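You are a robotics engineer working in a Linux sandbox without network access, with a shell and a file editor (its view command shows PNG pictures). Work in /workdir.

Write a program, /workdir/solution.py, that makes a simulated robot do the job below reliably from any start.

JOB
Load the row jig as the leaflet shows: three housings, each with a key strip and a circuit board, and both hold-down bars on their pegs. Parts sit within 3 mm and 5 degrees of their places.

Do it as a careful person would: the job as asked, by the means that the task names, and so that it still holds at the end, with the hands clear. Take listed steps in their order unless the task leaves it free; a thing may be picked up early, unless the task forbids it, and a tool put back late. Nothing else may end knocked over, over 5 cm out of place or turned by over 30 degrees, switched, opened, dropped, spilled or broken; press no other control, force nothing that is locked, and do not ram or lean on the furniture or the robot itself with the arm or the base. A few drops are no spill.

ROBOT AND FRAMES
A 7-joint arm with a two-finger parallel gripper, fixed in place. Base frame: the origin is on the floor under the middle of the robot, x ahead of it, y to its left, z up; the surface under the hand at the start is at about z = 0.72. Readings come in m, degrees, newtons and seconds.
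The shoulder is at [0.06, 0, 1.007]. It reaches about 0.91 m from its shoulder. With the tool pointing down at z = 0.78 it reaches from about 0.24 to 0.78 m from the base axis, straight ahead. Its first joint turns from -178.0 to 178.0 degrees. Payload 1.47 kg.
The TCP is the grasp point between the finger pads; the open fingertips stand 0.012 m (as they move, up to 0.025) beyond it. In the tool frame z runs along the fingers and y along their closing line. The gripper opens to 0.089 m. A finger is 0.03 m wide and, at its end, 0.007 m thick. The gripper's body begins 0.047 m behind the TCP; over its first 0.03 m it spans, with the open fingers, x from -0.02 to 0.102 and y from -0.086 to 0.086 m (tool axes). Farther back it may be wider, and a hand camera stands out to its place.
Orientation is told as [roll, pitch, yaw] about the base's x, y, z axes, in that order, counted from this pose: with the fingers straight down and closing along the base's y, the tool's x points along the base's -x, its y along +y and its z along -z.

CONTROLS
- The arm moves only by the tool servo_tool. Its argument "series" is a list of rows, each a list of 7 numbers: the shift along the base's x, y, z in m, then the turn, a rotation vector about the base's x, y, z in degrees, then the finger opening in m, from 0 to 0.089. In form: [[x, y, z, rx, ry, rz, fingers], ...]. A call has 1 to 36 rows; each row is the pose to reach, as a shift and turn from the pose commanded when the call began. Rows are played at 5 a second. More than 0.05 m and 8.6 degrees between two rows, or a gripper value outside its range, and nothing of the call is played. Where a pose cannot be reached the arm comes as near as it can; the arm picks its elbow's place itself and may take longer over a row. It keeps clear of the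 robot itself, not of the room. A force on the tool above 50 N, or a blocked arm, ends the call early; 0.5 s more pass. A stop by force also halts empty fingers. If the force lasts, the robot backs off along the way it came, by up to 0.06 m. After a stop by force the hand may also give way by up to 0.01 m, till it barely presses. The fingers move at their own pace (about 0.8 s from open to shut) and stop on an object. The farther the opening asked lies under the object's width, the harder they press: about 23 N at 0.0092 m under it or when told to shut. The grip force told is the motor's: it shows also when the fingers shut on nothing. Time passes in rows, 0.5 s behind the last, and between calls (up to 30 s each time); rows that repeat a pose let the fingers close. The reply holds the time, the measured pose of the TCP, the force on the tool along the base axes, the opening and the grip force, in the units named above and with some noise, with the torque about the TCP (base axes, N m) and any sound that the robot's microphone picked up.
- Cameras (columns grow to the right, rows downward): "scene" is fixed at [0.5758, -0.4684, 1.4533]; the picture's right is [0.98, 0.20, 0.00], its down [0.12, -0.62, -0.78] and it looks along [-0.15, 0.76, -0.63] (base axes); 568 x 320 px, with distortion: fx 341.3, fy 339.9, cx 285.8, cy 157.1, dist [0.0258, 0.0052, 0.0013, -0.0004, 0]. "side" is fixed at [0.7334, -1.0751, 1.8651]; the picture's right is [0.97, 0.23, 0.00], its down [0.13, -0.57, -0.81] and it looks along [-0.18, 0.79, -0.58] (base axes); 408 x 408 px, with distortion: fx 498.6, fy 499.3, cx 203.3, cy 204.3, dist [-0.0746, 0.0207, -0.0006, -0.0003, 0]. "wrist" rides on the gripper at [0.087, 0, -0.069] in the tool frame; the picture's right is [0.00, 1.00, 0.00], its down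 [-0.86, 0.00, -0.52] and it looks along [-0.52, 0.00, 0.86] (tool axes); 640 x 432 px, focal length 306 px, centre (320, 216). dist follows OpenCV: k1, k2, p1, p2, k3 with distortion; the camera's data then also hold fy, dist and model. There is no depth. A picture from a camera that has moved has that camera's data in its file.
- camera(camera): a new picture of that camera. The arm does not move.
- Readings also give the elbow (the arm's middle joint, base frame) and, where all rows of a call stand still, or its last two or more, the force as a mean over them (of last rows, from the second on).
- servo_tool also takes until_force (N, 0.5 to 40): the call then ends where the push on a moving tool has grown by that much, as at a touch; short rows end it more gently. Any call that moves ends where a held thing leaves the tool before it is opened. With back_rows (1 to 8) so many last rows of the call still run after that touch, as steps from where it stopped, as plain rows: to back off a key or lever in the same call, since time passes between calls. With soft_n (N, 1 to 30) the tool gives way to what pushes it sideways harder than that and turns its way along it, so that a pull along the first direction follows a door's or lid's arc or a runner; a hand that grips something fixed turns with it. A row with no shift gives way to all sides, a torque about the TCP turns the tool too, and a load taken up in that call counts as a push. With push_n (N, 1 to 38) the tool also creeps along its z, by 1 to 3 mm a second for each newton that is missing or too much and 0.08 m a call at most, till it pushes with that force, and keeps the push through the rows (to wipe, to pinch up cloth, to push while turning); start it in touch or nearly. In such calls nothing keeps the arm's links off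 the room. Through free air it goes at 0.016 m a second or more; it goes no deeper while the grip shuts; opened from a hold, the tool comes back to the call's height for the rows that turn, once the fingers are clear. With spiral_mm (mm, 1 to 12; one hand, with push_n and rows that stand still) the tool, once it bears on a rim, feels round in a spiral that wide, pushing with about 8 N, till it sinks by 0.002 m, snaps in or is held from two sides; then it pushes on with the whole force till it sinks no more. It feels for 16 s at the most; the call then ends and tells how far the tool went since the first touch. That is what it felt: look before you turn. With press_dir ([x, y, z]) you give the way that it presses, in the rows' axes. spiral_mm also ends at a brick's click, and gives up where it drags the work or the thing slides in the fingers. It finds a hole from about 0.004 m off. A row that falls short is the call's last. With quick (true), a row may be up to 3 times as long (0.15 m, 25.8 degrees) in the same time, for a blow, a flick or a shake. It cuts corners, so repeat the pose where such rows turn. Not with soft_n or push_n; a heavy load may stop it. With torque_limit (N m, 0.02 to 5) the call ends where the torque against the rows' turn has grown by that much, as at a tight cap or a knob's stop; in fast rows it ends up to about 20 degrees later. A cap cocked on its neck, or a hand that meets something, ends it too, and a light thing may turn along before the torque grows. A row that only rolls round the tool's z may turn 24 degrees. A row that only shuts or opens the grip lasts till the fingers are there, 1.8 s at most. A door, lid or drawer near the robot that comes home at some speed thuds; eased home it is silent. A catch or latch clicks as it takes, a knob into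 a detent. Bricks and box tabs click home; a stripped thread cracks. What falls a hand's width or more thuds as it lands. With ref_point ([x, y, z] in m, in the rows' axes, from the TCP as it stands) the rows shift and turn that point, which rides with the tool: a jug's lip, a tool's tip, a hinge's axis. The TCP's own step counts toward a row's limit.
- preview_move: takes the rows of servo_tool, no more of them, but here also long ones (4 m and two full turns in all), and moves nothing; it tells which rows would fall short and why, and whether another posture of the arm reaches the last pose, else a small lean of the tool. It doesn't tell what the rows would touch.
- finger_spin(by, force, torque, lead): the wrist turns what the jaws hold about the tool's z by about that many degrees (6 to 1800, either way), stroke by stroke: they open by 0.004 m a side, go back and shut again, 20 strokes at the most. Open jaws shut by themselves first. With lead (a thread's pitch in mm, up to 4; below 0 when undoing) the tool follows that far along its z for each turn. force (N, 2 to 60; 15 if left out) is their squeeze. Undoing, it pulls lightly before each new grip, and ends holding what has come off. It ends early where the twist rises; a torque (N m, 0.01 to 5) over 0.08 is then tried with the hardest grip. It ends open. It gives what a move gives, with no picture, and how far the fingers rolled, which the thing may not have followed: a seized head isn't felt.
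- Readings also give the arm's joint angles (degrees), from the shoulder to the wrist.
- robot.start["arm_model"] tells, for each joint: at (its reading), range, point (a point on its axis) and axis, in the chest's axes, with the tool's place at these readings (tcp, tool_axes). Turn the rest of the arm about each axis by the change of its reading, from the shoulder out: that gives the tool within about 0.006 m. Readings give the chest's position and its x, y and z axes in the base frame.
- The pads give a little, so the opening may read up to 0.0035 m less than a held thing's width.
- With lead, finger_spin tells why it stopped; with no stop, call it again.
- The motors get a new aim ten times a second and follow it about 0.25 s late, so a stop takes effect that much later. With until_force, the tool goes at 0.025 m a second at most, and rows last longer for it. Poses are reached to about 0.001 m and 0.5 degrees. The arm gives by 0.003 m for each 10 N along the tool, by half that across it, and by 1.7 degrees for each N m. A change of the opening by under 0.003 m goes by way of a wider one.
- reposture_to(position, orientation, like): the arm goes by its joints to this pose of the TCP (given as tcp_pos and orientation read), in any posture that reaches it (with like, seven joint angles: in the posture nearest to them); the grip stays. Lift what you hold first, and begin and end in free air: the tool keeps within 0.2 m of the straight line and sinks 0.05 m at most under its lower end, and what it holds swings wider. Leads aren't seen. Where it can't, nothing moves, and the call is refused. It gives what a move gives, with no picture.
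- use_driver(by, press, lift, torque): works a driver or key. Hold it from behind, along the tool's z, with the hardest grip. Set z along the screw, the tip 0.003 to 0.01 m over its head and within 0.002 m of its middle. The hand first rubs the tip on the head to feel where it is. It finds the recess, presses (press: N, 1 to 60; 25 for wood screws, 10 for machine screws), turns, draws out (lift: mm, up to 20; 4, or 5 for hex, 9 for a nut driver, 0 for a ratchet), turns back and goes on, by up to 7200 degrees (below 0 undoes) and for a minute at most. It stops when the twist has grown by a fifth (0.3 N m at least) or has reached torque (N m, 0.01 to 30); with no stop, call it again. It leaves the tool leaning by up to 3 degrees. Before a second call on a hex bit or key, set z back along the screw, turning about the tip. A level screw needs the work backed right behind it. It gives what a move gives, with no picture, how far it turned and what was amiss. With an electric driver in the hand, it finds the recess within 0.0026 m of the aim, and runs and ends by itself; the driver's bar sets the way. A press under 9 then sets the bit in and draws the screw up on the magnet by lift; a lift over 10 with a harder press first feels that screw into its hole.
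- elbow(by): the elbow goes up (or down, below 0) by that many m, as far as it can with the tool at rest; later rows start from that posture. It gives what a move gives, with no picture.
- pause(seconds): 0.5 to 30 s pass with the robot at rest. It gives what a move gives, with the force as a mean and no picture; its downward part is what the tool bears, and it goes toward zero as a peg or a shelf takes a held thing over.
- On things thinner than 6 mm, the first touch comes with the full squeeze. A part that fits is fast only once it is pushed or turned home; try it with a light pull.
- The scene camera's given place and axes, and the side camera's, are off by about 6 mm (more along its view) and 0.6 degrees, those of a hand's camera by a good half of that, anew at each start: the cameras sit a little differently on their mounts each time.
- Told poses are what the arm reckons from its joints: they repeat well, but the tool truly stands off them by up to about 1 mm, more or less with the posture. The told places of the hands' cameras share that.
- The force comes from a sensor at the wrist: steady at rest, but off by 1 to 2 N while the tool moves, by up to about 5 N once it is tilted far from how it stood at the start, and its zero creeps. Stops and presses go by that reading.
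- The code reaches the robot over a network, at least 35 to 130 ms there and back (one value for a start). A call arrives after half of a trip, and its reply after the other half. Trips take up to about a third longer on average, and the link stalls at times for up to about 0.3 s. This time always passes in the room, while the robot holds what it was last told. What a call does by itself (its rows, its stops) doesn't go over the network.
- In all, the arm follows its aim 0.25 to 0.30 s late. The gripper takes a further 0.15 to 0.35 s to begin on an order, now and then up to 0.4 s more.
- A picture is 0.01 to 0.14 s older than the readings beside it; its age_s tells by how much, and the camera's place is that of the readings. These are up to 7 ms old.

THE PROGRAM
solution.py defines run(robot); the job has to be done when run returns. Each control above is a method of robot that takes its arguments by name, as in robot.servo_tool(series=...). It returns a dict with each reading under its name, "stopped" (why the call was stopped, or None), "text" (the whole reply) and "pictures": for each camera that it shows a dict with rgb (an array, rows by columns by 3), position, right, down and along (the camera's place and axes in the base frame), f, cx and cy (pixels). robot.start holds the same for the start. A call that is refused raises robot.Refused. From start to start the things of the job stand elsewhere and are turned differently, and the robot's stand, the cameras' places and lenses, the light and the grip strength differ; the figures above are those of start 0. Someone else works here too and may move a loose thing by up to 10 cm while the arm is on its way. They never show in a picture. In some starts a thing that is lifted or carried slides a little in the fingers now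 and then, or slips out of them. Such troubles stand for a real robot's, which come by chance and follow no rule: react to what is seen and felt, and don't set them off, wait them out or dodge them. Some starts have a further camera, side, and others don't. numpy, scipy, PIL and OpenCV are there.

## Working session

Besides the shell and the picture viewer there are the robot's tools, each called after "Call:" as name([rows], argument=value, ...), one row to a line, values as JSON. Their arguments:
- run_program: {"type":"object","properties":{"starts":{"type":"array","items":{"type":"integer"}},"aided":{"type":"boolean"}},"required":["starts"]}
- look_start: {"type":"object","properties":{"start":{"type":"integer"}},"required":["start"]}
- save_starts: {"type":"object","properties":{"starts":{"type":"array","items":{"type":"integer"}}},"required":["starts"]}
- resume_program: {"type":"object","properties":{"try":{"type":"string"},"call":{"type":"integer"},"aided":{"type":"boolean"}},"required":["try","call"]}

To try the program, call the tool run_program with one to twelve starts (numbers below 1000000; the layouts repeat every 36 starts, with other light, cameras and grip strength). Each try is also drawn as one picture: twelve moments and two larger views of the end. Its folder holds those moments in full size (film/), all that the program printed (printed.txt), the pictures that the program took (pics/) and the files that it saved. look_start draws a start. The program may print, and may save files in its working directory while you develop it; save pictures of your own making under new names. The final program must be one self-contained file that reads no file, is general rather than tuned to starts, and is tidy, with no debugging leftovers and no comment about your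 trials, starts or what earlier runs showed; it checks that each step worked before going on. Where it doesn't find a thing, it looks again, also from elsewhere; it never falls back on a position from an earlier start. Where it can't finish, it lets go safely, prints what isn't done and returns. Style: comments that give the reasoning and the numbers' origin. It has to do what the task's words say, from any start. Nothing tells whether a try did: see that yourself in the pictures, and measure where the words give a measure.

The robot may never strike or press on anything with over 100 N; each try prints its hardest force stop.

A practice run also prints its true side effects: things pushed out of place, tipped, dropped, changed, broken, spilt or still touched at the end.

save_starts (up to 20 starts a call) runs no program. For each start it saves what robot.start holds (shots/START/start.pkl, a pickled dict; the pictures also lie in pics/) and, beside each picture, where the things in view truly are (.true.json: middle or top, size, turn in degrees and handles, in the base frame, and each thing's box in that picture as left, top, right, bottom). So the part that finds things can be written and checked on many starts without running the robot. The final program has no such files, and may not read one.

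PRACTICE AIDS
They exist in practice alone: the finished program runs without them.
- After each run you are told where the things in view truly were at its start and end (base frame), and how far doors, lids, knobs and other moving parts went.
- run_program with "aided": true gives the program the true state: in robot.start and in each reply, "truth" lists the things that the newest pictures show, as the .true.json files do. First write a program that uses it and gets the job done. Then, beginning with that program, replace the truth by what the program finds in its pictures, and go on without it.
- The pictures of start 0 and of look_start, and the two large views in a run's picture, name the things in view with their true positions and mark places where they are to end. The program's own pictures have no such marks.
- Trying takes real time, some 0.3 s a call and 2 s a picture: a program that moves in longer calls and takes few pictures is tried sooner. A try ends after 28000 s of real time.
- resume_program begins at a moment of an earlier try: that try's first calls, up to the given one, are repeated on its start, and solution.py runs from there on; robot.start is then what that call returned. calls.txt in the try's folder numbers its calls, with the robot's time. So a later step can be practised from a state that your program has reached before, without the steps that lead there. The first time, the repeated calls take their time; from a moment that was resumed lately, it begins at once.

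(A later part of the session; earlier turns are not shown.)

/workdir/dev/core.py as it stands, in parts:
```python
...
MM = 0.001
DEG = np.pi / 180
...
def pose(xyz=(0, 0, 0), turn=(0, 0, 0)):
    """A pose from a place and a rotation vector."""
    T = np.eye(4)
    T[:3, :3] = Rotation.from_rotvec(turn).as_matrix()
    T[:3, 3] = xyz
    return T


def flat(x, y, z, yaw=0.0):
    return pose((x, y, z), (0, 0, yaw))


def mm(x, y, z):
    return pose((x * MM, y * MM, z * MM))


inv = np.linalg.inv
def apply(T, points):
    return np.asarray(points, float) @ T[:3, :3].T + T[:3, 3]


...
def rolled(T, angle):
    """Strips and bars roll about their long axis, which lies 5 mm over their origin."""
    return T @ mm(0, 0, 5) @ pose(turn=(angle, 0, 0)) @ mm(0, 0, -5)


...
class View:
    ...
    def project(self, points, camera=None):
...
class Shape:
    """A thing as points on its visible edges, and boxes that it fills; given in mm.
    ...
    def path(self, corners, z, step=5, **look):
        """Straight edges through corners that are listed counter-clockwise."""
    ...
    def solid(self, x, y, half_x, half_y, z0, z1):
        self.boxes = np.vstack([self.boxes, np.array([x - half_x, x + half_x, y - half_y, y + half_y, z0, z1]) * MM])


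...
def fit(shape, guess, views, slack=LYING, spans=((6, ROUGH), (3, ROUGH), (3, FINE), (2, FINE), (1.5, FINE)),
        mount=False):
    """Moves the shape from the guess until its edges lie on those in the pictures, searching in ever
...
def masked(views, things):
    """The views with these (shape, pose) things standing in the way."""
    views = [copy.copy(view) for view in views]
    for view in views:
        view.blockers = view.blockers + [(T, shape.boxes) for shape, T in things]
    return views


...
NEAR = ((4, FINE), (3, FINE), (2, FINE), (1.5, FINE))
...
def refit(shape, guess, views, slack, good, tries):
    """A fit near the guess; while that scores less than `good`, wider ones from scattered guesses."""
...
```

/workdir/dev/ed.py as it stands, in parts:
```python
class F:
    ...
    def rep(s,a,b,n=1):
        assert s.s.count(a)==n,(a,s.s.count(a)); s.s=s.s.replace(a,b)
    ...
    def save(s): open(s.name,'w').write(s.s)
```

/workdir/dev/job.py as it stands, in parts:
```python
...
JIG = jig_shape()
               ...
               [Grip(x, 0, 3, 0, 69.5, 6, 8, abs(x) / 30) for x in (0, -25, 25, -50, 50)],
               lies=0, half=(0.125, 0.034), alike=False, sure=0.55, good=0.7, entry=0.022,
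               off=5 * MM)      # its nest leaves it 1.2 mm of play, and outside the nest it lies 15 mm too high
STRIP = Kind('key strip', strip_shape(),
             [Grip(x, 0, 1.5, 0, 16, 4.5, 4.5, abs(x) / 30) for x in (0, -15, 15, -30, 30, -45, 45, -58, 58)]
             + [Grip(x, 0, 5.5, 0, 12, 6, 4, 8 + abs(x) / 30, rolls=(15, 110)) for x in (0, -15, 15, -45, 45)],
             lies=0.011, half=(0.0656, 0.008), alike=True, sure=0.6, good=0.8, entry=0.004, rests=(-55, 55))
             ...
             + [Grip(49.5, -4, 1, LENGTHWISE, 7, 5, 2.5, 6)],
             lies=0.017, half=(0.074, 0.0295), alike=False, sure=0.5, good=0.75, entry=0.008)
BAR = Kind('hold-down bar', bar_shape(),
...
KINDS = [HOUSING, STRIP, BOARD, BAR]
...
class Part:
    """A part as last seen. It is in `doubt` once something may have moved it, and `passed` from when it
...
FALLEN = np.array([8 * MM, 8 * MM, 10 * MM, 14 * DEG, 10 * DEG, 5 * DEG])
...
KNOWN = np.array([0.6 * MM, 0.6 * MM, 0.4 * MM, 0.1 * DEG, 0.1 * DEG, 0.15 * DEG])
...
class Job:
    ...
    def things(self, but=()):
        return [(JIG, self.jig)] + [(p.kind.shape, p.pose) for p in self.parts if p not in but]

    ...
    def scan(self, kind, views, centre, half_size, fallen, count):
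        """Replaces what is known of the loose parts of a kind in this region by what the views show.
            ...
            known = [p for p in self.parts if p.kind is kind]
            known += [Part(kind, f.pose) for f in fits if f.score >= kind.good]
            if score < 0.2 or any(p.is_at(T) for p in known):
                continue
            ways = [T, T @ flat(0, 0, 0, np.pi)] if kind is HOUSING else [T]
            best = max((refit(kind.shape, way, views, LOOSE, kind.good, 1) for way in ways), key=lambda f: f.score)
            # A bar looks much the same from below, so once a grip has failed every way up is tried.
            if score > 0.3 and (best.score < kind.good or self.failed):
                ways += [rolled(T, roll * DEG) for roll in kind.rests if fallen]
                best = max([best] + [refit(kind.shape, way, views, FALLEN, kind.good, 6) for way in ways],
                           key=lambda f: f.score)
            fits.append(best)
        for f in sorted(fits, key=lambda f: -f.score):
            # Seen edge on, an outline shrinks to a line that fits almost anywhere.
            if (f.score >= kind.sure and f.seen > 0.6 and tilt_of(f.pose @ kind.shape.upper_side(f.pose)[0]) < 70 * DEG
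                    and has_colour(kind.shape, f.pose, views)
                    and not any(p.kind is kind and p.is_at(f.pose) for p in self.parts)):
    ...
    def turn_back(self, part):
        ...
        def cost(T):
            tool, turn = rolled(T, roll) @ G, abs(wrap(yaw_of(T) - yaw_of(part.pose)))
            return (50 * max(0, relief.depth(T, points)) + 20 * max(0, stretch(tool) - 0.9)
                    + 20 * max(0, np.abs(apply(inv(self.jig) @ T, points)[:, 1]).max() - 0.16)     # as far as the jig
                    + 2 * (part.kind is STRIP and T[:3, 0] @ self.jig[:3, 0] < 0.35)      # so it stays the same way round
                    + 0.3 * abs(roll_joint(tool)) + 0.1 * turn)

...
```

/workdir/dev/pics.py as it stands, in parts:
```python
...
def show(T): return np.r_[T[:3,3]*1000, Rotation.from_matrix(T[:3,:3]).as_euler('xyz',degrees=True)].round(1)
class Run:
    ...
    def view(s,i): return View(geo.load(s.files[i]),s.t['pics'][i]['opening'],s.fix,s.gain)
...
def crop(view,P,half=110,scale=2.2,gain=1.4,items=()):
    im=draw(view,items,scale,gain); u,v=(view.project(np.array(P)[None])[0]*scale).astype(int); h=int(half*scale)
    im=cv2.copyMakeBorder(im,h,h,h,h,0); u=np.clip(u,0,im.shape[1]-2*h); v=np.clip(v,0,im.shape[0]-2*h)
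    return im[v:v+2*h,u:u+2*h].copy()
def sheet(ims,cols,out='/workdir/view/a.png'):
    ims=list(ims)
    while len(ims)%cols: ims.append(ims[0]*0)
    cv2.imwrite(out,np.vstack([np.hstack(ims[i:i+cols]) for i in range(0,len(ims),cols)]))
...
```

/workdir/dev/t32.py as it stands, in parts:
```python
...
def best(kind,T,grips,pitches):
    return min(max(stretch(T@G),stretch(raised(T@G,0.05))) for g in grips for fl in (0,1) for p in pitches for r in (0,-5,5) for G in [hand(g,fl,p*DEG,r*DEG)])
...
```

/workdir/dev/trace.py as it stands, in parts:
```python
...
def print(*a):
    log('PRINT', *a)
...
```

```bash
cd /workdir/dev; cat a67.py; echo ------; cat a67b.py; echo ------; cat pics.py; echo -----; cat inject.py; cat cfg.py; cat trace.py; cat ed.py; cat mk.sh; cat summ.sh
```

```text
from pics import *
ims=[]
def add(run,calls,s=0.8):
    r=Run(run)
    for c in calls:
        v=r.views(c)[0]; im=draw(v,[],s,1.3); cv2.putText(im,f'{run}:{c}',(5,15),0,0.5,(0,255,255),1); ims.append(im)
add('067_start22',(28,33,38,40,42,52))
add('067_start29',(500,516,526))
add('067_start34',(323,325,327))
sheet(ims,3)
------
from pics import *
import time
r=Run('067_start22')
print([c for c in r.calls if 30<c<120])
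def corr(r,vs):
    seen=fit(JIG,r.J,vs,2*KNOWN,NEAR)
    if seen.score>0.6 and seen.seen>0.3*len(vs):
        for v in vs: v.camera=r.J@inv(seen.pose)@v.camera
    return vs
for call in (42,61):
    vs=corr(r,r.views(call,3))
    region=r.J@mm(-310,0,0)
    for z in HEIGHTS:
        print(z,[(round(float(s),2),show(inv(r.J)@T)[[0,1,2,5]].tolist()) for s,T in search(HOUSING.shape,vs,raised(region,z),(0.15,0.15),np.arange(0,180,2)*DEG,2*MM,5)])
    best=[]
    for roll in (-30,-20,-10,0,10,20,30):
      for y in (-60,-54,-48):
        for z in (5,12):
            f=refit(HOUSING.shape,r.J@mm(-314,y,z)@flat(0,0,0,179*DEG)@pose(turn=(roll*DEG,0,0)),vs,FALLEN,0.9,2)
            best.append((round(f.score,2),roll,y,z,show(inv(r.J)@f.pose).tolist()))
    for b in sorted(best)[::-1][:10]: print(b)
r=Run('067_start34'); vs=corr(r,r.views(327,3))
region=r.J@mm(170,90,0)
for z in HEIGHTS:
    print(z,[(round(float(s),2),show(inv(r.J)@T)[[0,1,2,5]].tolist()) for s,T in search(STRIP.shape,vs,raised(region,z),(0.15,0.15),np.arange(0,180,2)*DEG,2*MM,5)])
P=apply(r.J,np.array([150,86,33])*MM)
ims=[crop(v,P,half=90,scale=2.8,gain=1.4) for v in vs]
for v in vs:
    w=copy.copy(v); w.rgb=np.repeat((v.layer('violet')[...,None]+15)*3,3,2); ims.append(crop(w,P,half=90,scale=2.8,gain=1))
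sheet(ims,3)
print([ (show(inv(r.J)@s['parts'][-1][1]),s['what']) for s in r.t['states'] if s['call']==327][:1], [show(inv(r.J)@s['centre']) for s in r.t['states'] if s['call']==327 and s['what']=='scan'])
------
# helpers: the views of a traced run
import glob,pickle,sys
sys.path.insert(0,'/workdir/dev')
exec(open('/workdir/dev/core.py').read()+open('/workdir/dev/arm.py').read()+open('/workdir/dev/job.py').read())
import geo
np.set_printoptions(suppress=True,linewidth=200)
def show(T): return np.r_[T[:3,3]*1000, Rotation.from_matrix(T[:3,:3]).as_euler('xyz',degrees=True)].round(1)
class Run:
    def __init__(s,name):
        s.d=glob.glob(f'/workdir/runs/{name}')[0]; s.t=pickle.load(open(s.d+'/trace.pkl','rb'))
        s.files=[f[:-4] for f in sorted(glob.glob(s.d+'/pics/*_wrist.png'),key=lambda f:int(f.split('/')[-1].split('_')[0]))]
        s.files=s.files[len(s.files)-len(s.t['pics']):]
        s.calls=[p['call'] for p in s.t['pics']]; e=s.t['end']; s.J,s.fix,s.gain=e['jig'],e['fix'],e['gain']
    def index(s,call): return max(i for i,c in enumerate(s.calls) if c<=call)
    def view(s,i): return View(geo.load(s.files[i]),s.t['pics'][i]['opening'],s.fix,s.gain)
    def views(s,call,n=1): i=s.index(call); return [s.view(k) for k in range(i-n+1,i+1)]
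def draw(view, items, scale=2, gain=1.0):
    im=np.clip(view.rgb*gain,0,255).astype(np.uint8)[...,::-1]
    im=cv2.resize(im,None,fx=scale,fy=scale,interpolation=cv2.INTER_CUBIC)
    for shape,T in items:
        pts,normal,found,clear,_=match_edges(shape,T,view,1.5,FINE)
        for p,n,f,c in zip(view.project(apply(T,pts)),normal,found,clear):
            ok=c>0.3 and np.linalg.norm(p-f)<1
            q=(p+0.5)*scale-0.5; t=np.array([-n[1],n[0]])*2.5
            cv2.line(im,tuple(np.int32((q-t)*16)),tuple(np.int32((q+t)*16)),(0,255,255) if ok else (255,0,255),1,cv2.LINE_AA,4)
    return im
def crop(view,P,half=110,scale=2.2,gain=1.4,items=()):
    im=draw(view,items,scale,gain); u,v=(view.project(np.array(P)[None])[0]*scale).astype(int); h=int(half*scale)
    im=cv2.copyMakeBorder(im,h,h,h,h,0); u=np.clip(u,0,im.shape[1]-2*h); v=np.clip(v,0,im.shape[0]-2*h)
    return im[v:v+2*h,u:u+2*h].copy()
def sheet(ims,cols,out='/workdir/view/a.png'):
    ims=list(ims)
    while len(ims)%cols: ims.append(ims[0]*0)
    cv2.imwrite(out,np.vstack([np.hstack(ims[i:i+cols]) for i in range(0,len(ims),cols)]))
if __name__=='__main__':
    # pics.py run:call[:u,v] ...
    ims=[]
    for a in sys.argv[1:]:
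        a=a.split(':'); r=Run(a[0]); v=r.views(int(a[1]))[0]
        im=crop(v,apply(r.J,np.array([*map(float,a[2].split(',')),20])*MM)) if len(a)>2 else draw(v,[],0.8,1.25)
        cv2.putText(im,':'.join(a[:2]),(5,15),0,0.5,(0,255,255),1); ims.append(im)
    sheet(ims,min(3,len(ims)))
def near(run,calls,u,v,n=2,half=75,scale=2.6,gain=1.4,z=20):
    r=Run(run); P=apply(r.J,np.array([u,v,z])*MM); out=[]
    c=[(np.linalg.norm(r.view(i).camera[:3,3]-P),i) for i,k in enumerate(r.calls) if calls[0]<=k<=calls[1] and r.view(i).shows(P[None],40)[0]]
    for d,i in sorted(c)[:n]:
        im=crop(r.view(i),P,half=half,scale=scale,gain=gain); cv2.putText(im,f'{run}:{r.calls[i]}',(5,15),0,0.5,(0,255,255),1); out.append(im)
    return out
-----

# ======== dev fault injection: parts fall during a carry ========
_rng = np.random.default_rng()
_drop = [None]; _drops = {}
_carry = Job.carry
def _carry2(self, part, goal):
    name = self.next_seat().name
    n, p = DROPS.get(part.kind.name, (0, 0))
    if _drops.get(name, 0) < n and _rng.random() < p and apart(part.pose, goal)[0] > 0.03:
        _drops[name] = _drops.get(name, 0) + 1; _drop[0] = self.width
    try: _carry(self, part, goal)
    finally: _drop[0] = None
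Job.carry = _carry2
def _servo(self, **k):
    _calls[0] += 1
    if _drop[0] is None: return self._r.servo_tool(**k)
    w, _drop[0] = _drop[0], None
    rows = [list(r) for r in k['series']]; at = int(_rng.integers(1, max(2, len(rows) - 2))); g = rows[0][6]
    rows = (rows + [rows[-1]] * 3)[:at + 3]
    rows = [r[:6] + [min(OPEN, w + 0.005) if i >= at else g] for i, r in enumerate(rows)]
    self._r.servo_tool(series=rows)
    r = self._r.servo_tool(series=[[0] * 6 + [g]])
    r['stopped'] = f'INJECTED: left the tool in row {at} of {len(k["series"])}'
    return r
_R.servo_tool = _servo
_leaflet = leaflet
def leaflet(): return _leaflet()[:SEATS]
DROPS = {'housing': (1, 0.3), 'key strip': (1, 0.6), 'circuit board': (2, 0.8), 'hold-down bar': (2, 0.9)}; SEATS = 11


# ======== dev tracing ========
import builtins, pickle, time as _time
_calls = [0]
_job = [None]
def log(*a):
    with open('log.txt', 'a') as f: f.write('[%d] ' % _calls[0] + ' '.join(map(str, a)) + '\n')
def print(*a):
    log('PRINT', *a)
def show(T):
    return ' '.join('%.1f' % v for v in np.r_[T[:3,3]*1000, Rotation.from_matrix(T[:3,:3]).as_euler('xyz',degrees=True)])
def loc(T):
    j = _job[0].jig
    return '(' + show(T if j is None else inv(j) @ T) + ')'
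def wrapm(cls, name, before=None, after=None):
    f = getattr(cls, name)
    def g(self, *a, **k):
        t = _time.process_time()
        if before: before(self, *a, **k)
        r = f(self, *a, **k)
        if after: after(self, r, _time.process_time() - t, *a, **k)
        return r
    setattr(cls, name, g)
_last = [None]
def _note(self, r, t, reply):
    _last[0] = reply
    if reply['stopped']: log('    STOP', reply['stopped'][:70], 'F', reply['contact_force'], 'g', reply['opening'], 'J', reply['joint angles'])
wrapm(Arm, 'note', after=_note)
class _R:
    def __init__(self, r): self._r = r; self.start = r.start; self.Refused = r.Refused
    def __getattr__(self, n):
        f = getattr(self._r, n)
        def g(**k):
            _calls[0] += 1
            r = f(**k)
            if n == 'elbow': log('    elbow J3', _last[0]['joint angles'][2], '->', r['joint angles'][2], r['stopped'])
            if n == 'camera':
                _pics.append(dict(call=_calls[0], opening=_job[0].arm.opening, truth=r.get('truth')))
            return r
        return g
_pics = []
def _state(self):
    return dict(jig=self.jig, fix=self.arm.fix, gain=self.arm.gain, parts=[(p.kind.name, p.pose, p.seat, p.doubt) for p in self.parts],
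                homes=[(k.name, T) for k, T in self.homes], held=self.held, width=self.width, call=_calls[0], npic=len(_pics))
_states = []
wrapm(Arm, 'swing', before=lambda s, T: log('    swing', 'J', s.joints.tolist()))
wrapm(Job, 'find_jig', after=lambda s, r, t: log('jig', r, r and show(s.jig), 'fix', show(s.arm.fix), s.arm.gain.round(2), 'cpu %.1f' % t))
def _scan0(s, kind, views, centre, half, heights, count):
    _states.append(dict(_state(s), what='scan', kind=kind.name, n=len(views), centre=centre, half=half, heights=heights))
def _scan(s, r, t, kind, views, centre, *a):
    log('  scan', kind.name, 'cpu %.1f' % t, [loc(p.pose) for p in s.parts if p.kind is kind and not p.seat])
wrapm(Job, 'scan', _scan0, _scan)
_refit = refit
_verbose = [False]
def refit(shape, guess, views, slack, good, tries):
    f = _refit(shape, guess, views, slack, good, tries)
    _sc.append(([k.name.split()[-1] for k in KINDS if k.shape is shape][0:1] or ['?'], f))
    if _verbose[0]: log('      fit %.2f seen %.2f' % (f.score, f.seen), loc(f.pose), 'd', show(inv(guess) @ f.pose))
    return f
def _on(*a, **k): _verbose[0] = True
def _off(*a, **k): _verbose[0] = False
for _n in ('recheck', 'pick'): wrapm(Job, _n, _on)
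wrapm(Job, 'scan', _off)
wrapm(Job, 'recheck', before=lambda s, p: log('  recheck', p.kind.name, loc(p.pose)))
wrapm(Job, 'inspect', before=_off)
_sc=[]
def _insp(s, r, t, *a):
    log('  inspect', ' '.join('%s%s:%.2f/%.1f' % (k[0][0:2], show(inv(s.jig) @ f.pose).split()[1], f.score, f.seen) for k, f in _sc), 'LOST' * any(p.seat is None and p in s._seated for p in s.parts))
wrapm(Job, 'inspect', lambda s, *a: (_sc.clear(), setattr(s, '_seated', [p for p in s.parts if p.seat])), _insp)
wrapm(Job, 'sweep', before=lambda s, k, repeat: log('sweep', repeat > 0))
def _fill0(s, seat, near):
    log('FILL', seat.name, 't', _last[0]['time_s']); _states.append(dict(_state(s), what='fill', seat=seat.name))
wrapm(Job, 'fill', _fill0, lambda s, r, t, seat, near: s.part_in(seat.name) and log('DONE', seat.name, show(inv(s.place_of(seat)) @ s.part_in(seat.name).pose)))
def _pick0(s, p, place): _states.append(dict(_state(s), what='pick'))
wrapm(Job, 'pick', _pick0)
wrapm(Job, 'choose_grip', after=lambda s, r, t, p, place: log('  grip', loc(p.pose), tuple(r[0])[:3], 'L' * (r[0].yaw > 0), r[0].rolls or '', show(r[1] @ DOWN), 'short %.1f' % (r[2] * 1000), 'stretch %.3f' % stretch(p.pose @ r[1])))
def _watch0(s, p): _verbose[0] = False; s._h = s.held
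def _watch(s, r, t, p): log('    watch', bool(r), loc(p.pose), 'slide', show(inv(s._h) @ s.held), 'g', s.arm.opening, 'J3,7', s.arm.joints[[2, 6]].tolist())
wrapm(Job, 'watch', _watch0, _watch)
wrapm(Job, 'put', after=lambda s, r, t, p, seat: log('  put', r, show(inv(s.place_of(seat)) @ p.pose)))
wrapm(Job, 'lay_aside', before=lambda s, p: log('  LAY ASIDE'))
wrapm(Job, 'turn_back', before=lambda s, p: log('  TURN from', '%.0f to %.0f' % (roll_of(p.pose) / DEG, least_roll(inv(s.held)) / DEG), 'g', s.width), after=lambda s, r, t, p: log('    turned', loc(p.pose), s.arm.joints.tolist()))
wrapm(Job, 'rub_home', before=lambda s, p, seat: (_on(), log('  RUB', show(inv(s.place_of(seat)) @ p.pose))))
_run = run
def run(robot):
    init = Job.__init__
    def i(self, r): init(self, r); _job[0] = self
    Job.__init__ = i
    try:
        _run(_R(robot))
    finally:
        log('end t', _last[0]['time_s'], 'cpu %.0f' % _time.process_time())
        builtins.print([l for l in open('log.txt') if 'PRINT' in l][-1:])
        pickle.dump(dict(states=_states, pics=_pics, end=_state(_job[0])), open('trace.pkl', 'wb'))
wrapm(Job, 'draw_nearer', before=lambda s, p: log('  DRAW', loc(p.pose)), after=lambda s, r, t, p: log('    drawn, tool', loc(s.arm.tool @ DOWN), 'stretch %.3f' % stretch(s.arm.tool), 'cpu %.1f' % t))
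class F:
    def __init__(s,name): s.name='/workdir/dev/'+name; s.s=open(s.name).read()
    def rep(s,a,b,n=1):
        assert s.s.count(a)==n,(a,s.s.count(a)); s.s=s.s.replace(a,b)
    def between(s,a,b,new):
        i=s.s.index(a); j=s.s.index(b,i); s.s=s.s[:i]+new+s.s[j:]
    def save(s): open(s.name,'w').write(s.s)
#!/bin/sh
cd /workdir/dev
cat core.py arm.py job.py "$@" > ../solution.py && python3 -m py_compile ../solution.py && wc -l ../solution.py
#!/bin/sh
# summ.sh RUN: the eventful lines of each start
for d in /workdir/runs/$1_start*; do echo "== ${d##*/} $(tail -1 $d/log.txt)"; grep -E "LOST|INJ|RUB|PRINT|LAY|put False|sweep True|swing|watch False" $d/log.txt | cut -c1-${2:-110} | head -${3:-12}; done
```

```bash
cd /workdir/dev; sed -n 1,60p /workdir/runs/067_start22/log.txt | cut -c1-220
cat > rescan.py <<'E'
# replays a scan of a traced run offline
from pics import *
import time
class Dummy:
    start={'tcp_pos':[0.3,0,1],'orientation':[0,0,0],'opening':0.089,'joint angles':[0]*7,'stopped':None}
def job_at(r,st):
    j=Job(Dummy()); j.jig=st['jig']; K={k.name:k for k in KINDS}
    for n,T,seat,doubt in st['parts']:
        p=Part(K[n],T); p.seat,p.doubt=seat,doubt; j.parts.append(p)
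    j.homes=[(K[n],T) for n,T in st['homes']]
    return j,K
def rescan(r,st,verbose=False,failed=False):
    global refit
    j,K=job_at(r,st)
    if failed: j.failed=[1]
    vs=[r.view(i) for i in range(st['npic']-st['n'],st['npic'])]
    groups=[vs] if st['n']==3 else [vs[i:i+2] for i in range(0,len(vs),2)] if st['heights'] else [[v] for v in vs]
    for g in groups:
        seen=fit(JIG,j.jig,masked(g,j.things()[1:]),2*KNOWN,NEAR)
        if seen.score>0.6 and seen.seen>0.3*len(g):
            for v in g: v.camera=j.jig@inv(seen.pose)@v.camera
    import pics
    old=pics.refit
    def rf(shape,guess,views,slack,good,tries):
        f=old(shape,guess,views,slack,good,tries)
        if verbose: print('     ',show(inv(j.jig)@guess),'->',show(inv(j.jig)@f.pose),'%.2f %.2f'%(f.score,f.seen),tries)
        return f
    pics.refit=rf
    t=time.process_time()
    j.scan(K[st['kind']],vs,st['centre'],st['half'],st['heights'],5 if st['n']==3 else 12 if st['heights'] else 7)
    pics.refit=old
    return [show(inv(j.jig)@p.pose).tolist() for p in j.parts if p.kind is K[st['kind']] and not p.seat], time.process_time()-t, j, vs
if __name__=='__main__':
    r=Run(sys.argv[1])
    for st in r.t['states']:
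        if st['what']=='scan' and st['call'] in map(int,sys.argv[2:]):
            print(st['call'],st['kind'],show(inv(r.J)@st['centre']),[(show(inv(r.J)@T)[:3].tolist(),d) for n,T,s,d in st['parts'] if n==st['kind'] and not s])
            print(rescan(r,st,True)[:2])
E
python3 rescan.py 067_start22 42
```

```text
[1]     elbow J3 58.8 -> 22.7 None
[10]     elbow J3 33.5 -> 24.8 None
[12] jig True 430.8 -21.0 720.1 -0.0 -0.0 -90.1 fix 0.5 -0.9 -1.9 0.3 -0.2 -0.0 [1.08 1.02 1.06] cpu 0.6
[12] sweep False
[21]     elbow J3 -43.8 -> -43.8 None
[24]     elbow J3 -51.6 -> -51.6 None
[26]   scan housing cpu 5.2 ['(-313.7 122.8 -0.0 0.6 0.2 -171.7)', '(-317.6 -115.3 0.1 0.3 0.0 176.1)', '(-316.3 9.3 0.5 -0.3 0.1 -1.1)']
[26]   scan key strip cpu 3.4 ['(257.6 98.0 10.5 0.4 -0.3 178.3)', '(261.0 131.3 10.4 1.5 -0.0 177.2)', '(264.4 165.2 11.1 -3.4 -1.2 178.7)', '(-323.8 142.4 7.1 -54.4 -1.3 8.0)']
[26]   scan circuit board cpu 4.0 ['(256.5 41.8 16.3 1.4 -0.1 -3.0)', '(253.7 -36.1 16.7 -1.4 -0.1 -1.0)', '(250.8 -113.8 16.9 -1.0 -0.3 -3.1)']
[26]   scan hold-down bar cpu 1.4 ['(379.7 -17.5 -0.9 0.0 0.1 89.5)', '(507.9 -15.4 -0.3 -0.4 0.1 100.7)']
[26] FILL front housing t 46.7
[26]   grip (-317.6 -115.3 0.1 0.3 0.0 176.1) (0, 0, 3)   0.0 0.0 21.6 0.0 -0.0 180.0 short 0.0 stretch 0.489
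[27]     elbow J3 -77.9 -> -31.2 None
[29]       fit 0.87 seen 0.89 (-318.0 -114.7 0.3 0.3 0.1 176.0) d 0.5 -0.6 0.2 -0.0 0.1 -0.0
[34]     watch True (-317.6 -113.2 20.3 0.2 0.5 176.2) slide 0.2 -0.2 -0.6 -0.0 -0.0 -0.0 g 0.0692 J3,7 [-1.9, -37.2]
[35]     STOP INJECTED: left the tool in row 2 of 33 F [0.0, 0.1, -0.3] g 0.0576 J [47.1, 18.3, -9.0, 127.9, 4.7, 34.5, -44.0]
[35] PRINT front housing: it slipped out of the fingers
[35] FILL front housing t 80.4
[35]   recheck housing (-309.6 -0.0 39.6 0.1 0.3 168.6)
[42]       fit 0.19 seen 2.35 (-311.8 -1.4 41.7 2.2 0.1 170.5) d 1.8 1.8 2.1 2.1 -0.2 1.9
[42]   scan housing cpu 8.2 ['(-313.9 122.6 -0.4 1.6 0.3 -171.8)', '(-316.6 9.6 0.2 0.5 -0.0 -1.1)']
[42]   inspect  
[45]     elbow J3 -44.7 -> -44.7 None
[48]     elbow J3 -41.2 -> -41.2 None
[50]   inspect  
[50]   grip (-316.6 9.6 0.2 0.5 -0.0 -1.1) (0, 0, 3)   0.0 0.0 21.6 0.0 -0.0 -0.0 short 0.0 stretch 0.624
[51]     elbow J3 -35.6 -> -17.7 None
[53]       fit 0.70 seen 0.89 (-316.9 9.9 0.0 0.5 -0.0 -1.2) d -0.3 0.3 -0.2 -0.0 -0.0 -0.0
[54]     STOP stopped in row 2: the force on the tool changed by as much as was aske F [-0.1, -0.2, 1.4] g 0.082 J [32.4, 22.2, 5.4, 126.0, -4.6, 31.8, -47.2]
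[54] PRINT front housing: the hand does not get to it
[54] FILL front housing t 114.3
[54]   recheck housing (-316.9 9.9 0.0 0.5 -0.0 -1.2)
[61]       fit 0.81 seen 2.76 (-316.7 9.7 0.1 0.6 -0.2 -1.1) d 0.2 -0.2 0.1 0.1 -0.1 0.1
[61]   scan housing cpu 8.7 ['(-313.9 122.6 -0.5 1.7 0.2 -171.7)', '(-316.7 9.7 0.1 0.6 -0.2 -1.1)']
[61]   inspect  
[67]   inspect  
[67]   grip (-316.7 9.7 0.1 0.6 -0.2 -1.1) (25, 0, 3)   25.0 0.0 21.6 0.0 -0.0 -0.0 short 0.0 stretch 0.601
[69]       fit 0.80 seen 0.82 (-316.6 9.9 -0.2 0.6 -0.2 -1.1) d 0.0 0.2 -0.4 -0.0 -0.0 0.0
[70]     STOP stopped in row 2: the force on the tool changed by as much as was aske F [-0.2, -0.1, 1.1] g 0.082 J [31.5, 20.3, 4.0, 129.5, -3.6, 30.0, -50.5]
[70] PRINT front housing: the hand does not get to it
[70] FILL front housing t 145.1
[70]   recheck housing (-316.6 9.9 -0.2 0.6 -0.2 -1.1)
[77]       fit 0.83 seen 2.77 (-316.6 10.1 0.0 0.7 -0.1 -1.1) d -0.0 0.2 0.2 0.1 0.0 0.0
[77]   scan housing cpu 7.9 ['(-313.9 122.8 -0.6 1.7 0.2 -171.7)', '(-316.6 10.1 0.0 0.7 -0.1 -1.1)']
[77]   inspect  
[83]   inspect  
[83]   grip (-316.6 10.1 0.0 0.7 -0.1 -1.1) (-50, 0, 3)   -50.0 0.0 21.6 0.0 -0.0 -0.0 short 0.0 stretch 0.675
[85]       fit 0.78 seen 1.00 (-317.0 10.2 -0.0 0.7 -0.1 -1.1) d -0.4 0.1 -0.1 -0.0 0.0 -0.1
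[86]     STOP stopped in row 3: the force on the tool changed by as much as was aske F [-0.9, -0.3, 1.0] g 0.082 J [38.9, 27.0, 3.3, 118.4, -3.5, 34.4, -44.2]
[86] PRINT front housing: the hand does not get to it
[86] FILL front housing t 175.6
[86]   recheck housing (-317.0 10.2 -0.0 0.7 -0.1 -1.1)
[93]       fit 0.85 seen 2.77 (-316.7 10.1 0.2 0.7 0.0 -1.1) d 0.4 -0.2 0.2 0.0 0.1 0.1
[93]   scan housing cpu 8.2 ['(-313.9 122.7 -0.5 1.6 0.2 -171.7)', '(-316.7 10.1 0.2 0.7 0.0 -1.1)']
[93]   inspect  
[99]   inspect  
[99]   grip (-316.7 10.1 0.2 0.7 0.0 -1.1) (50, 0, 3)   50.0 0.0 21.6 0.0 -0.0 -0.0 short 0.0 stretch 0.577
[101]       fit 0.77 seen 0.70 (-316.9 10.1 0.2 0.7 -0.0 -1.0) d -0.2 0.0 -0.0 0.0 -0.0 0.1
[103]     STOP stopped in row 2: the force on the tool changed by as much as was aske F [-0.9, -0.6, 2.4] g 0.082 J [29.9, 18.4, 2.9, 132.6, -2.0, 28.8, -54.5]
[103] PRINT front housing: the fingers meet something
42 housing [-309.6   -0.    39.6    0.1    0.3  168.6] [([-313.7, 122.8, -0.0], False), ([-309.6, -0.0, 39.6], True), ([-316.3, 9.3, 0.5], False)]
      [-315.6  118.     2.1    0.     0.     8. ] -> [-315.8  122.3   -1.8    5.3   -1.7    6.9] 0.34 2.23 1
      [-315.6  118.     2.1   -0.    -0.  -172. ] -> [-313.9  122.6   -0.5    1.7    0.2 -171.7] 0.88 2.30 1
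      [-317.6  -50.     2.1   -0.    -0.   178. ] -> [-315.   -57.4   -7.2    7.4   -0.5  178.7] 0.37 2.59 1
      [-317.6  -50.     2.1    0.     0.    -2. ] -> [-318.2  -55.9   -5.6   -2.9    0.4   -1.2] 0.33 2.75 1
      [-317.6  -50.     2.1   -0.    -0.   178. ] -> [-314.1  -56.2   -6.     3.1    0.   178.8] 0.44 2.57 6
      [-317.6  -50.     2.1    0.     0.    -2. ] -> [-316.8  -55.8   -4.4   -3.3   -1.2   -0.8] 0.34 2.74 6
      [-317.6   10.     2.1    0.     0.     0. ] -> [-316.6    9.6    0.2    0.5   -0.    -1.1] 0.81 2.80 1
      [-317.6   10.     2.1   -0.    -0.  -180. ] -> [-317.5    9.8   -0.8    3.9   -1.8  179.5] 0.27 2.82 1
      [-319.6  -50.    14.1   -0.    -0.   178. ] -> [-314.4  -52.4    0.3   -1.6   -0.9  178.5] 0.32 2.54 1
      [-319.6  -50.    14.1    0.     0.    -2. ] -> [-318.   -51.3    9.1   -2.4   -7.     0.9] 0.28 2.61 1
      [-319.6  -50.    14.1   -0.    -0.   178. ] -> [-314.5  -56.4   -5.3    4.1   -0.2  178.7] 0.44 2.57 6
      [-319.6  -50.    14.1    0.     0.    -2. ] -> [-322.9  -56.    -5.    -3.8   -0.7   -1. ] 0.35 2.75 6
      [-321.6  110.    14.1    0.     0.     6. ] -> [-321.5  112.8    9.8   -3.8   -4.9    4. ] 0.25 2.29 1
      [-321.6  110.    14.1   -0.    -0.  -174. ] -> [-320.7  112.9    9.9    5.4    5.4 -176.4] 0.26 2.24 1
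      [-321.6  110.    14.1    0.     0.     6. ] -> [-322.1  127.6   -9.2   14.9    0.2    8.5] 0.36 2.30 6
      [-321.6  110.    14.1   -0.    -0.  -174. ] -> [-313.9  122.6   -0.4    1.6    0.3 -171.8] 0.89 2.30 6
      [-325.6  -46.    26.1   -0.    -0.   178. ] -> [-319.   -47.1   26.7    5.4   -3.3  177.6] 0.27 2.34 1
      [-325.6  -46.    26.1    0.     0.    -2. ] -> [-325.6  -46.4   26.7    0.1    0.3   -1.6] 0.23 2.37 1
      [-325.6  -46.    26.1   -0.    -0.   178. ] -> [-318.9  -47.2   26.6    5.5   -3.6  177.6] 0.28 2.34 6
      [-325.6  -46.    26.1    0.     0.    -2. ] -> [-324.5  -52.7    1.3    0.1    0.    -1.2] 0.34 2.71 6
      [-329.6  -44.    38.1   -0.    -0.   178. ] -> [-328.7  -44.    36.3   -0.5   -1.   178.5] 0.26 2.30 1
      [-329.6  -44.    38.1    0.     0.    -2. ] -> [-328.7  -43.5   35.6    2.8   -1.2   -0.8] 0.23 2.34 1
      [-329.6  -44.    38.1   -0.    -0.   178. ] -> [-316.6  -47.7   33.4   11.8    0.1  178.9] 0.29 2.28 6
      [-329.6  -44.    38.1    0.     0.    -2. ] -> [-333.7  -46.5   33.    -8.9    2.7   -2. ] 0.26 2.40 6
      [-407.6   46.    14.2    0.    -0.    90. ] -> [-403.6   45.7   13.3   -3.6   -0.2   90.6] 0.14 2.11 1
      [-407.6   46.    14.2   -0.     0.   -90. ] -> [-407.6   46.7   12.     1.     3.8  -91.6] 0.10 2.39 1
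      [-197.6   62.     2.     0.    -0.    92. ] -> [-189.7   68.2   -3.6    0.9   -4.1   93.6] 0.17 1.86 1
      [-197.6   62.     2.    -0.     0.   -88. ] -> [-190.9   59.9   -2.3    0.     3.1  -86.9] 0.17 1.76 1
      [-407.6   46.     2.2    0.    -0.    90. ] -> [-406.2   44.6    0.2    2.    -0.7   89.7] 0.11 2.22 1
      [-407.6   46.     2.2   -0.     0.   -90. ] -> [-406.7   43.8   -6.2   -0.5   -2.7  -90.1] 0.12 2.63 1
      [-185.6   12.    14.     0.    -0.    92. ] -> [-183.2   11.3   12.5   -4.9   -2.7   93. ] 0.16 1.79 1
      [-185.6   12.    14.    -0.     0.   -88. ] -> [-183.5   14.2   14.8    6.2    1.4  -88.7] 0.17 1.43 1
      [-405.6   50.    26.2    0.    -0.    90. ] -> [-401.6   45.3   19.8   -3.7   -5.    88.9] 0.11 2.03 1
      [-405.6   50.    26.2   -0.     0.   -90. ] -> [-404.1   50.    21.6    2.4    2.8  -89.1] 0.12 2.22 1
      [-401.6   50.    38.2    0.    -0.    90. ] -> [-402.    49.8   36.6   -1.     2.8   91.1] 0.13 1.74 1
      [-401.6   50.    38.2   -0.     0.   -90. ] -> [-400.    49.    38.6    4.1    1.6  -90.1] 0.12 2.00 1
      [-223.6   42.    26.1    0.    -0.    84. ] -> [-220.3   44.    23.2   -3.9    1.1   84.3] 0.13 1.95 1
      [-223.6   42.    26.1   -0.     0.   -96. ] -> [-225.1   42.8   26.8   -0.8   -1.4  -96.9] 0.14 1.74 1
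([[-313.9, 122.6, -0.4, 1.6, 0.3, -171.8], [-316.6, 9.6, 0.2, 0.5, -0.0, -1.1]], 8.203844943)
```

```bash
cd /workdir/runs; ls -d 0[4-6]*_start* | wc -l; for d in 0[4-6]*_start*; do [ -f $d/log.txt ] || continue; n=$(grep -c INJ $d/log.txt); s=$(grep -c "sweep True" $d/log.txt); [ $s -gt 0 ] && echo "$d inj $n sweeps $s $(grep PRINT $d/log.txt | tail -1 | cut -c1-90)"; done; df -h /workdir | tail -1; nproc
```

```text
143
040_start56 inj 0 sweeps 1 [67] PRINT ['back key strip']
041_start56 inj 0 sweeps 1 [341] PRINT ['back key strip']
043_start51 inj 0 sweeps 2 [160] PRINT []
054_start317 inj 0 sweeps 3 [115] PRINT Not in place: front key strip, middle key strip, back key strip, front circuit
056_start346 inj 0 sweeps 1 [494] PRINT The jig is loaded.
056_start352 inj 0 sweeps 1 [492] PRINT The jig is loaded.
059_start400 inj 0 sweeps 1 [330] PRINT The jig is loaded.
061_start400 inj 0 sweeps 1 [511] PRINT The jig is loaded.
067_start22 inj 1 sweeps 3 [417] PRINT Not in place: back housing, front key strip, middle key strip, back key strip,
067_start34 inj 3 sweeps 4 [409] PRINT Not in place: back key strip, front circuit board, middle circuit board, back 
/dev/vda        252G   13G   69G  16% /
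2
```

```bash
cd /workdir/dev; python3 - <<'E'
from ed import F
f=F('job.py')
f.rep("""                ways += [rolled(T, roll * DEG) for roll in kind.rests if fallen]""","""                ways += [rolled(way, roll * DEG) for way in ways for roll in kind.rests if fallen]""")
f.rep("""alike=False, sure=0.55, good=0.7, entry=0.022,
""","""alike=False, sure=0.55, good=0.7, entry=0.022, rests=(-20, 20),
""")
f.rep("""alike=False, sure=0.5, good=0.75, entry=0.008)""","""alike=False, sure=0.5, good=0.75, entry=0.008, rests=(-20, 20))""")
f.rep("""                    + 2 * (part.kind is STRIP and T[:3, 0] @ self.jig[:3, 0] < 0.35)      # so it stays the same way round
""","""                    + 2 * (part.kind is STRIP and T[:3, 0] @ self.jig[:3, 0] < 0.35)      # not end for end
""")
f.save()
E
python3 rescan.py 067_start22 42 61| grep -v "0\.[0-4][0-9] [0-9.]* [16]$"; grep -n -A12 "INJ" ../runs/067_start34/log.txt | tail -16 | cut -c1-200; python3 a67b.py >/dev/null
```

```text
42 housing [-309.6   -0.    39.6    0.1    0.3  168.6] [([-313.7, 122.8, -0.0], False), ([-309.6, -0.0, 39.6], True), ([-316.3, 9.3, 0.5], False)]
      [-315.6  118.     2.1   -0.    -0.  -172. ] -> [-313.9  122.6   -0.5    1.7    0.2 -171.7] 0.88 2.30 1
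      [-317.5  -48.3    2.4  -20.    -0.   178. ] -> [-314.1  -50.5    8.1  -21.8   -0.1  178.8] 0.85 2.47 6
      [-317.6   10.     2.1    0.     0.     0. ] -> [-316.6    9.6    0.2    0.5   -0.    -1.1] 0.81 2.80 1
      [-321.6  110.    14.1   -0.    -0.  -174. ] -> [-313.9  122.6   -0.4    1.6    0.3 -171.8] 0.89 2.30 6
      [-321.4  108.3   14.4   20.    -0.  -174. ] -> [-313.9  122.6   -0.4    1.7    0.3 -171.8] 0.89 2.30 6
([[-313.9, 122.6, -0.4, 1.6, 0.3, -171.8], [-314.1, -50.5, 8.1, -21.8, -0.1, 178.8], [-316.6, 9.6, 0.2, 0.5, -0.0, -1.1]], 7.848413153999999)
61 housing [-316.9    9.9    0.     0.5   -0.    -1.2] [([-313.9, 122.6, -0.4], False), ([-316.9, 9.9, 0.0], True)]
      [-314.9  119.9    2.1   -0.    -0.  -172. ] -> [-313.9  122.6   -0.5    1.7    0.2 -171.7] 0.87 2.16 1
      [-316.9    9.9    2.1    0.     0.     0. ] -> [-316.7    9.7    0.1    0.6   -0.2   -1.1] 0.81 2.76 1
      [-316.8  -48.4    2.4  -20.    -0.   178. ] -> [-314.2  -50.6    8.2  -21.7   -0.1  178.8] 0.84 2.42 6
([[-313.9, 122.6, -0.5, 1.7, 0.2, -171.7], [-314.2, -50.6, 8.2, -21.7, -0.1, 178.8], [-316.7, 9.7, 0.1, 0.6, -0.2, -1.1]], 5.755384377)
117-[257]   grip (258.6 84.5 10.9 7.3 -0.2 -1.2) (-58, 0, 1.5)   -62.3 2.1 29.3 5.1 10.0 -179.1 short 4.4 stretch 0.753
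118-[259]       fit 0.92 seen 0.85 (258.3 84.6 10.9 7.3 -0.3 -1.1) d -0.3 0.1 -0.0 0.0 -0.0 0.1
--
146:[320]     STOP INJECTED: left the tool in row 5 of 13 F [0.0, -0.3, 0.1] g 0.0037 J [48.7, 33.3, 1.5, 101.3, -1.7, 45.4, -83.5]
147-[320] PRINT back key strip: it slipped out of the fingers
148-[320] FILL back key strip t 562.1
149-[320]   recheck key strip (72.0 88.8 43.3 -0.1 0.1 -0.2)
150-[327]       fit 0.29 seen 2.85 (55.6 85.9 38.4 -6.3 -1.9 -0.7) d -16.4 -2.9 -4.9 -6.2 -2.0 -0.5
151-[327]   scan key strip cpu 3.3 []
152-[327]   inspect  
153-[327] sweep True
154-[350]     elbow J3 37.9 -> 18.4 None
155-[352]   scan key strip cpu 14.2 []
156-[352] sweep True
157-[376]   scan key strip cpu 14.0 []
158-[376] sweep True
```

View /workdir/view/a.png

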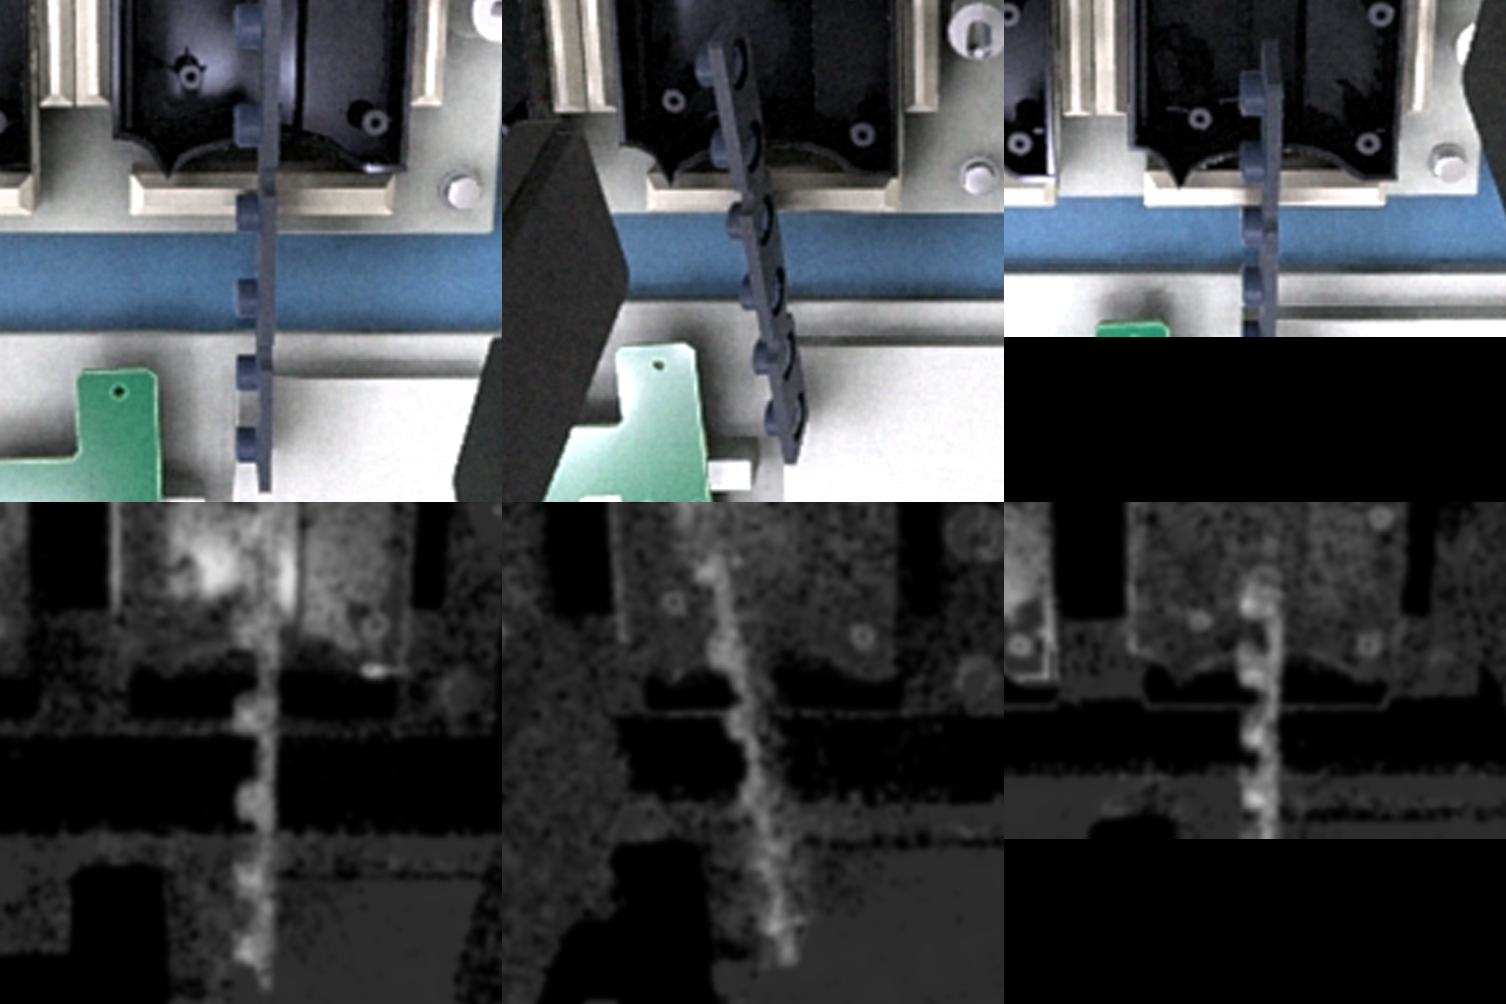

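```bash
cd /workdir/dev; cat > a67c.py <<'E'
from rescan import *
r=Run('067_start34')
st=[s for s in r.t['states'] if s['what']=='scan' and s['call']==327][0]
res,t,j,vs=rescan(r,st,False)
def tip(kr=5,kl=6.5):
    t=Shape()
    for side in (-1,1):
        t.path([(-63*side,7.6-1.1*side),(63*side,7.6-1.1*side)],8,step=6,sign=0,skirt=16*(side<0))
        t.path([(65.6*side,7.6-0.7*side),(65.6*side,7.6+0.7*side)],8,step=0.7,sign=0)
    for x in (-56.1,-33.45,-11.4,11.4,33.45,56.1):
        t.path([(x-kr,5),(x-kr,1)],0,step=2,sign=0)
        t.path([(x-2,0),(x+2,0)],kr-0.2,step=2,sign=0,skirt=2*kr-0.4)
        t.path([(x+kr,1),(x+kr,5)],0,step=2,sign=0)
    t.solid(0,7.6,64,0.6,-7.5,7.5)
    return t
F=pose(turn=(np.pi/2,0,0))
for kr in (4.5,5,5.5):
  t=tip(kr)
  out=[]
  for yaw in (0,180):
    for u in (145,152,160,168):
      for z in (26,33):
        g=r.J@mm(u,86,z)@flat(0,0,0,yaw*DEG)
        f=refit(t,g,vs,FALLEN,0.9,4)
        out.append((round(f.score,2),round(f.seen,2),yaw,u,z,show(inv(r.J)@f.pose).tolist(),f.pose))
  out.sort(key=lambda o:-o[0])
  print(kr)
  for o in out[:5]: print(o[:-1])
  if kr==5: best=(t,out[0][-1])
P=best[1][:3,3]
sheet([crop(v,P,half=90,scale=2.8,gain=1.4,items=[best]) for v in vs],3)
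E
python3 a67c.py
```

```text
4.5
(0.5, np.float64(2.66), 0, 160, 26, [158.1, 83.8, 24.2, -13.2, 8.3, 1.4])
(0.47, np.float64(1.9), 180, 160, 26, [155.8, 79.8, 22.9, 54.3, -8.6, -178.1])
(0.46, np.float64(2.44), 0, 152, 33, [161.0, 89.2, 18.1, 21.2, 12.1, 2.0])
(0.46, np.float64(2.44), 0, 168, 33, [161.0, 89.2, 18.1, 21.2, 12.1, 2.0])
(0.45, np.float64(2.8), 0, 145, 33, [136.7, 84.6, 22.7, -9.1, 0.3, -1.0])
5
(0.53, np.float64(2.05), 180, 152, 26, [157.2, 80.9, 7.2, 57.4, -13.9, -176.5])
(0.51, np.float64(2.05), 180, 145, 26, [157.2, 81.0, 7.7, 56.5, -14.1, -176.4])
(0.49, np.float64(2.5), 0, 168, 33, [167.2, 83.9, 30.1, -3.7, 1.8, 0.4])
(0.49, np.float64(1.95), 180, 160, 26, [156.8, 79.6, 19.0, 57.7, -12.2, -177.7])
(0.46, np.float64(2.56), 0, 160, 33, [167.2, 83.3, 27.0, -14.1, 4.9, 0.9])
5.5
(0.52, np.float64(1.99), 180, 152, 26, [155.9, 79.3, 19.0, 58.2, -12.1, -177.6])
(0.49, np.float64(1.99), 180, 160, 26, [154.5, 79.0, 19.4, 60.1, -12.5, -177.7])
(0.46, np.float64(2.56), 0, 160, 33, [166.9, 83.4, 27.4, -13.0, 5.0, 0.9])
(0.45, np.float64(2.63), 0, 152, 26, [152.0, 84.0, 29.4, -2.5, 1.7, 0.4])
(0.45, np.float64(2.61), 0, 152, 33, [155.8, 83.9, 29.6, -4.0, 0.6, 0.3])
```

View /workdir/view/a.png

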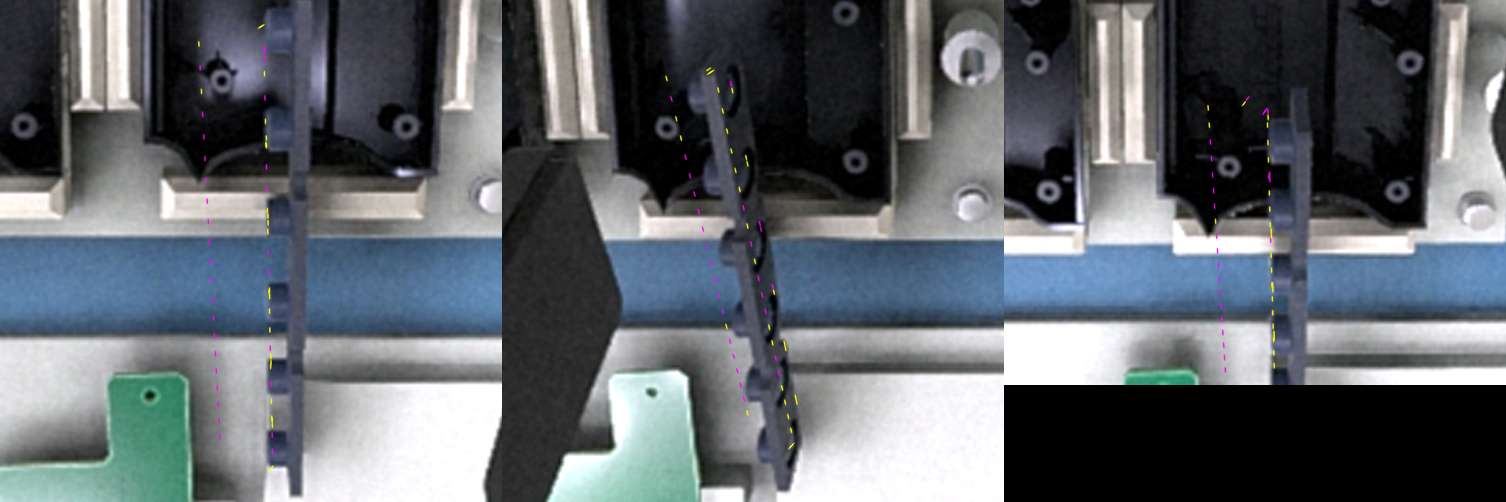

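```bash
cd /workdir/dev; cat > a67d.py <<'E'
exec(open('a67c.py').read().split('F=pose')[0])
from scipy.optimize import least_squares
P=apply(r.J,np.array([150,86,33])*MM)
def pix(i,x,y): return vs[i].project(P[None])[0]+(np.array([x,y])-252)/2.8
def tri(obs):
    s=least_squares(lambda p:np.concatenate([vs[i].project(apply(r.J,p[None]*MM))[0]-pix(i,x,y) for i,x,y in obs]),[150,86,33]); print(s.x.round(1),s.fun.round(1)); return s.x
a=tri([(1,715-502,38),(2,1269-1004,40)]); b=tri([(0,265,490),(1,789-502,462)]); print(np.linalg.norm(a-b))
d=(b-a)/np.linalg.norm(b-a)
g=r.J@mm(*(a+b)/2)@flat(0,0,0,np.arctan2(d[1],d[0]))@pose(turn=(0,-np.arcsin(d[2]),0))@mm(0,-7.6,-8)
print(show(inv(r.J)@g))
for kr in (4.5,5,5.5,6):
    t=tip(kr); f=fit(t,g,vs,FALLEN,NEAR); print(kr,f.score,show(inv(r.J)@f.pose))
    if kr==5: best=(t,f.pose)
sheet([crop(v,P,half=90,scale=2.8,gain=1.4,items=[best]) for v in vs],3)
E
python3 a67d.py
```

```text
[88.3 84.6 42.6] [ 3.1 -4.9 -3.3  5.1]
[214.5  91.1  28.2] [-0.1 -0.1  0.1  0.2]
127.15472138536948
[150.9  80.2  27.4  -0.    6.5   3. ]
4.5 0.40304592923001126 [151.1  80.4  27.2  -4.4   6.8   3.6]
5 0.4085404164082295 [150.5  80.6  27.9  -4.3   7.5   3.3]
5.5 0.40264803797633086 [150.2  80.8  28.8  -3.9   7.1   3.4]
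6 0.38292085802232895 [150.9  80.8  28.6  -4.    7.1   3.5]
```

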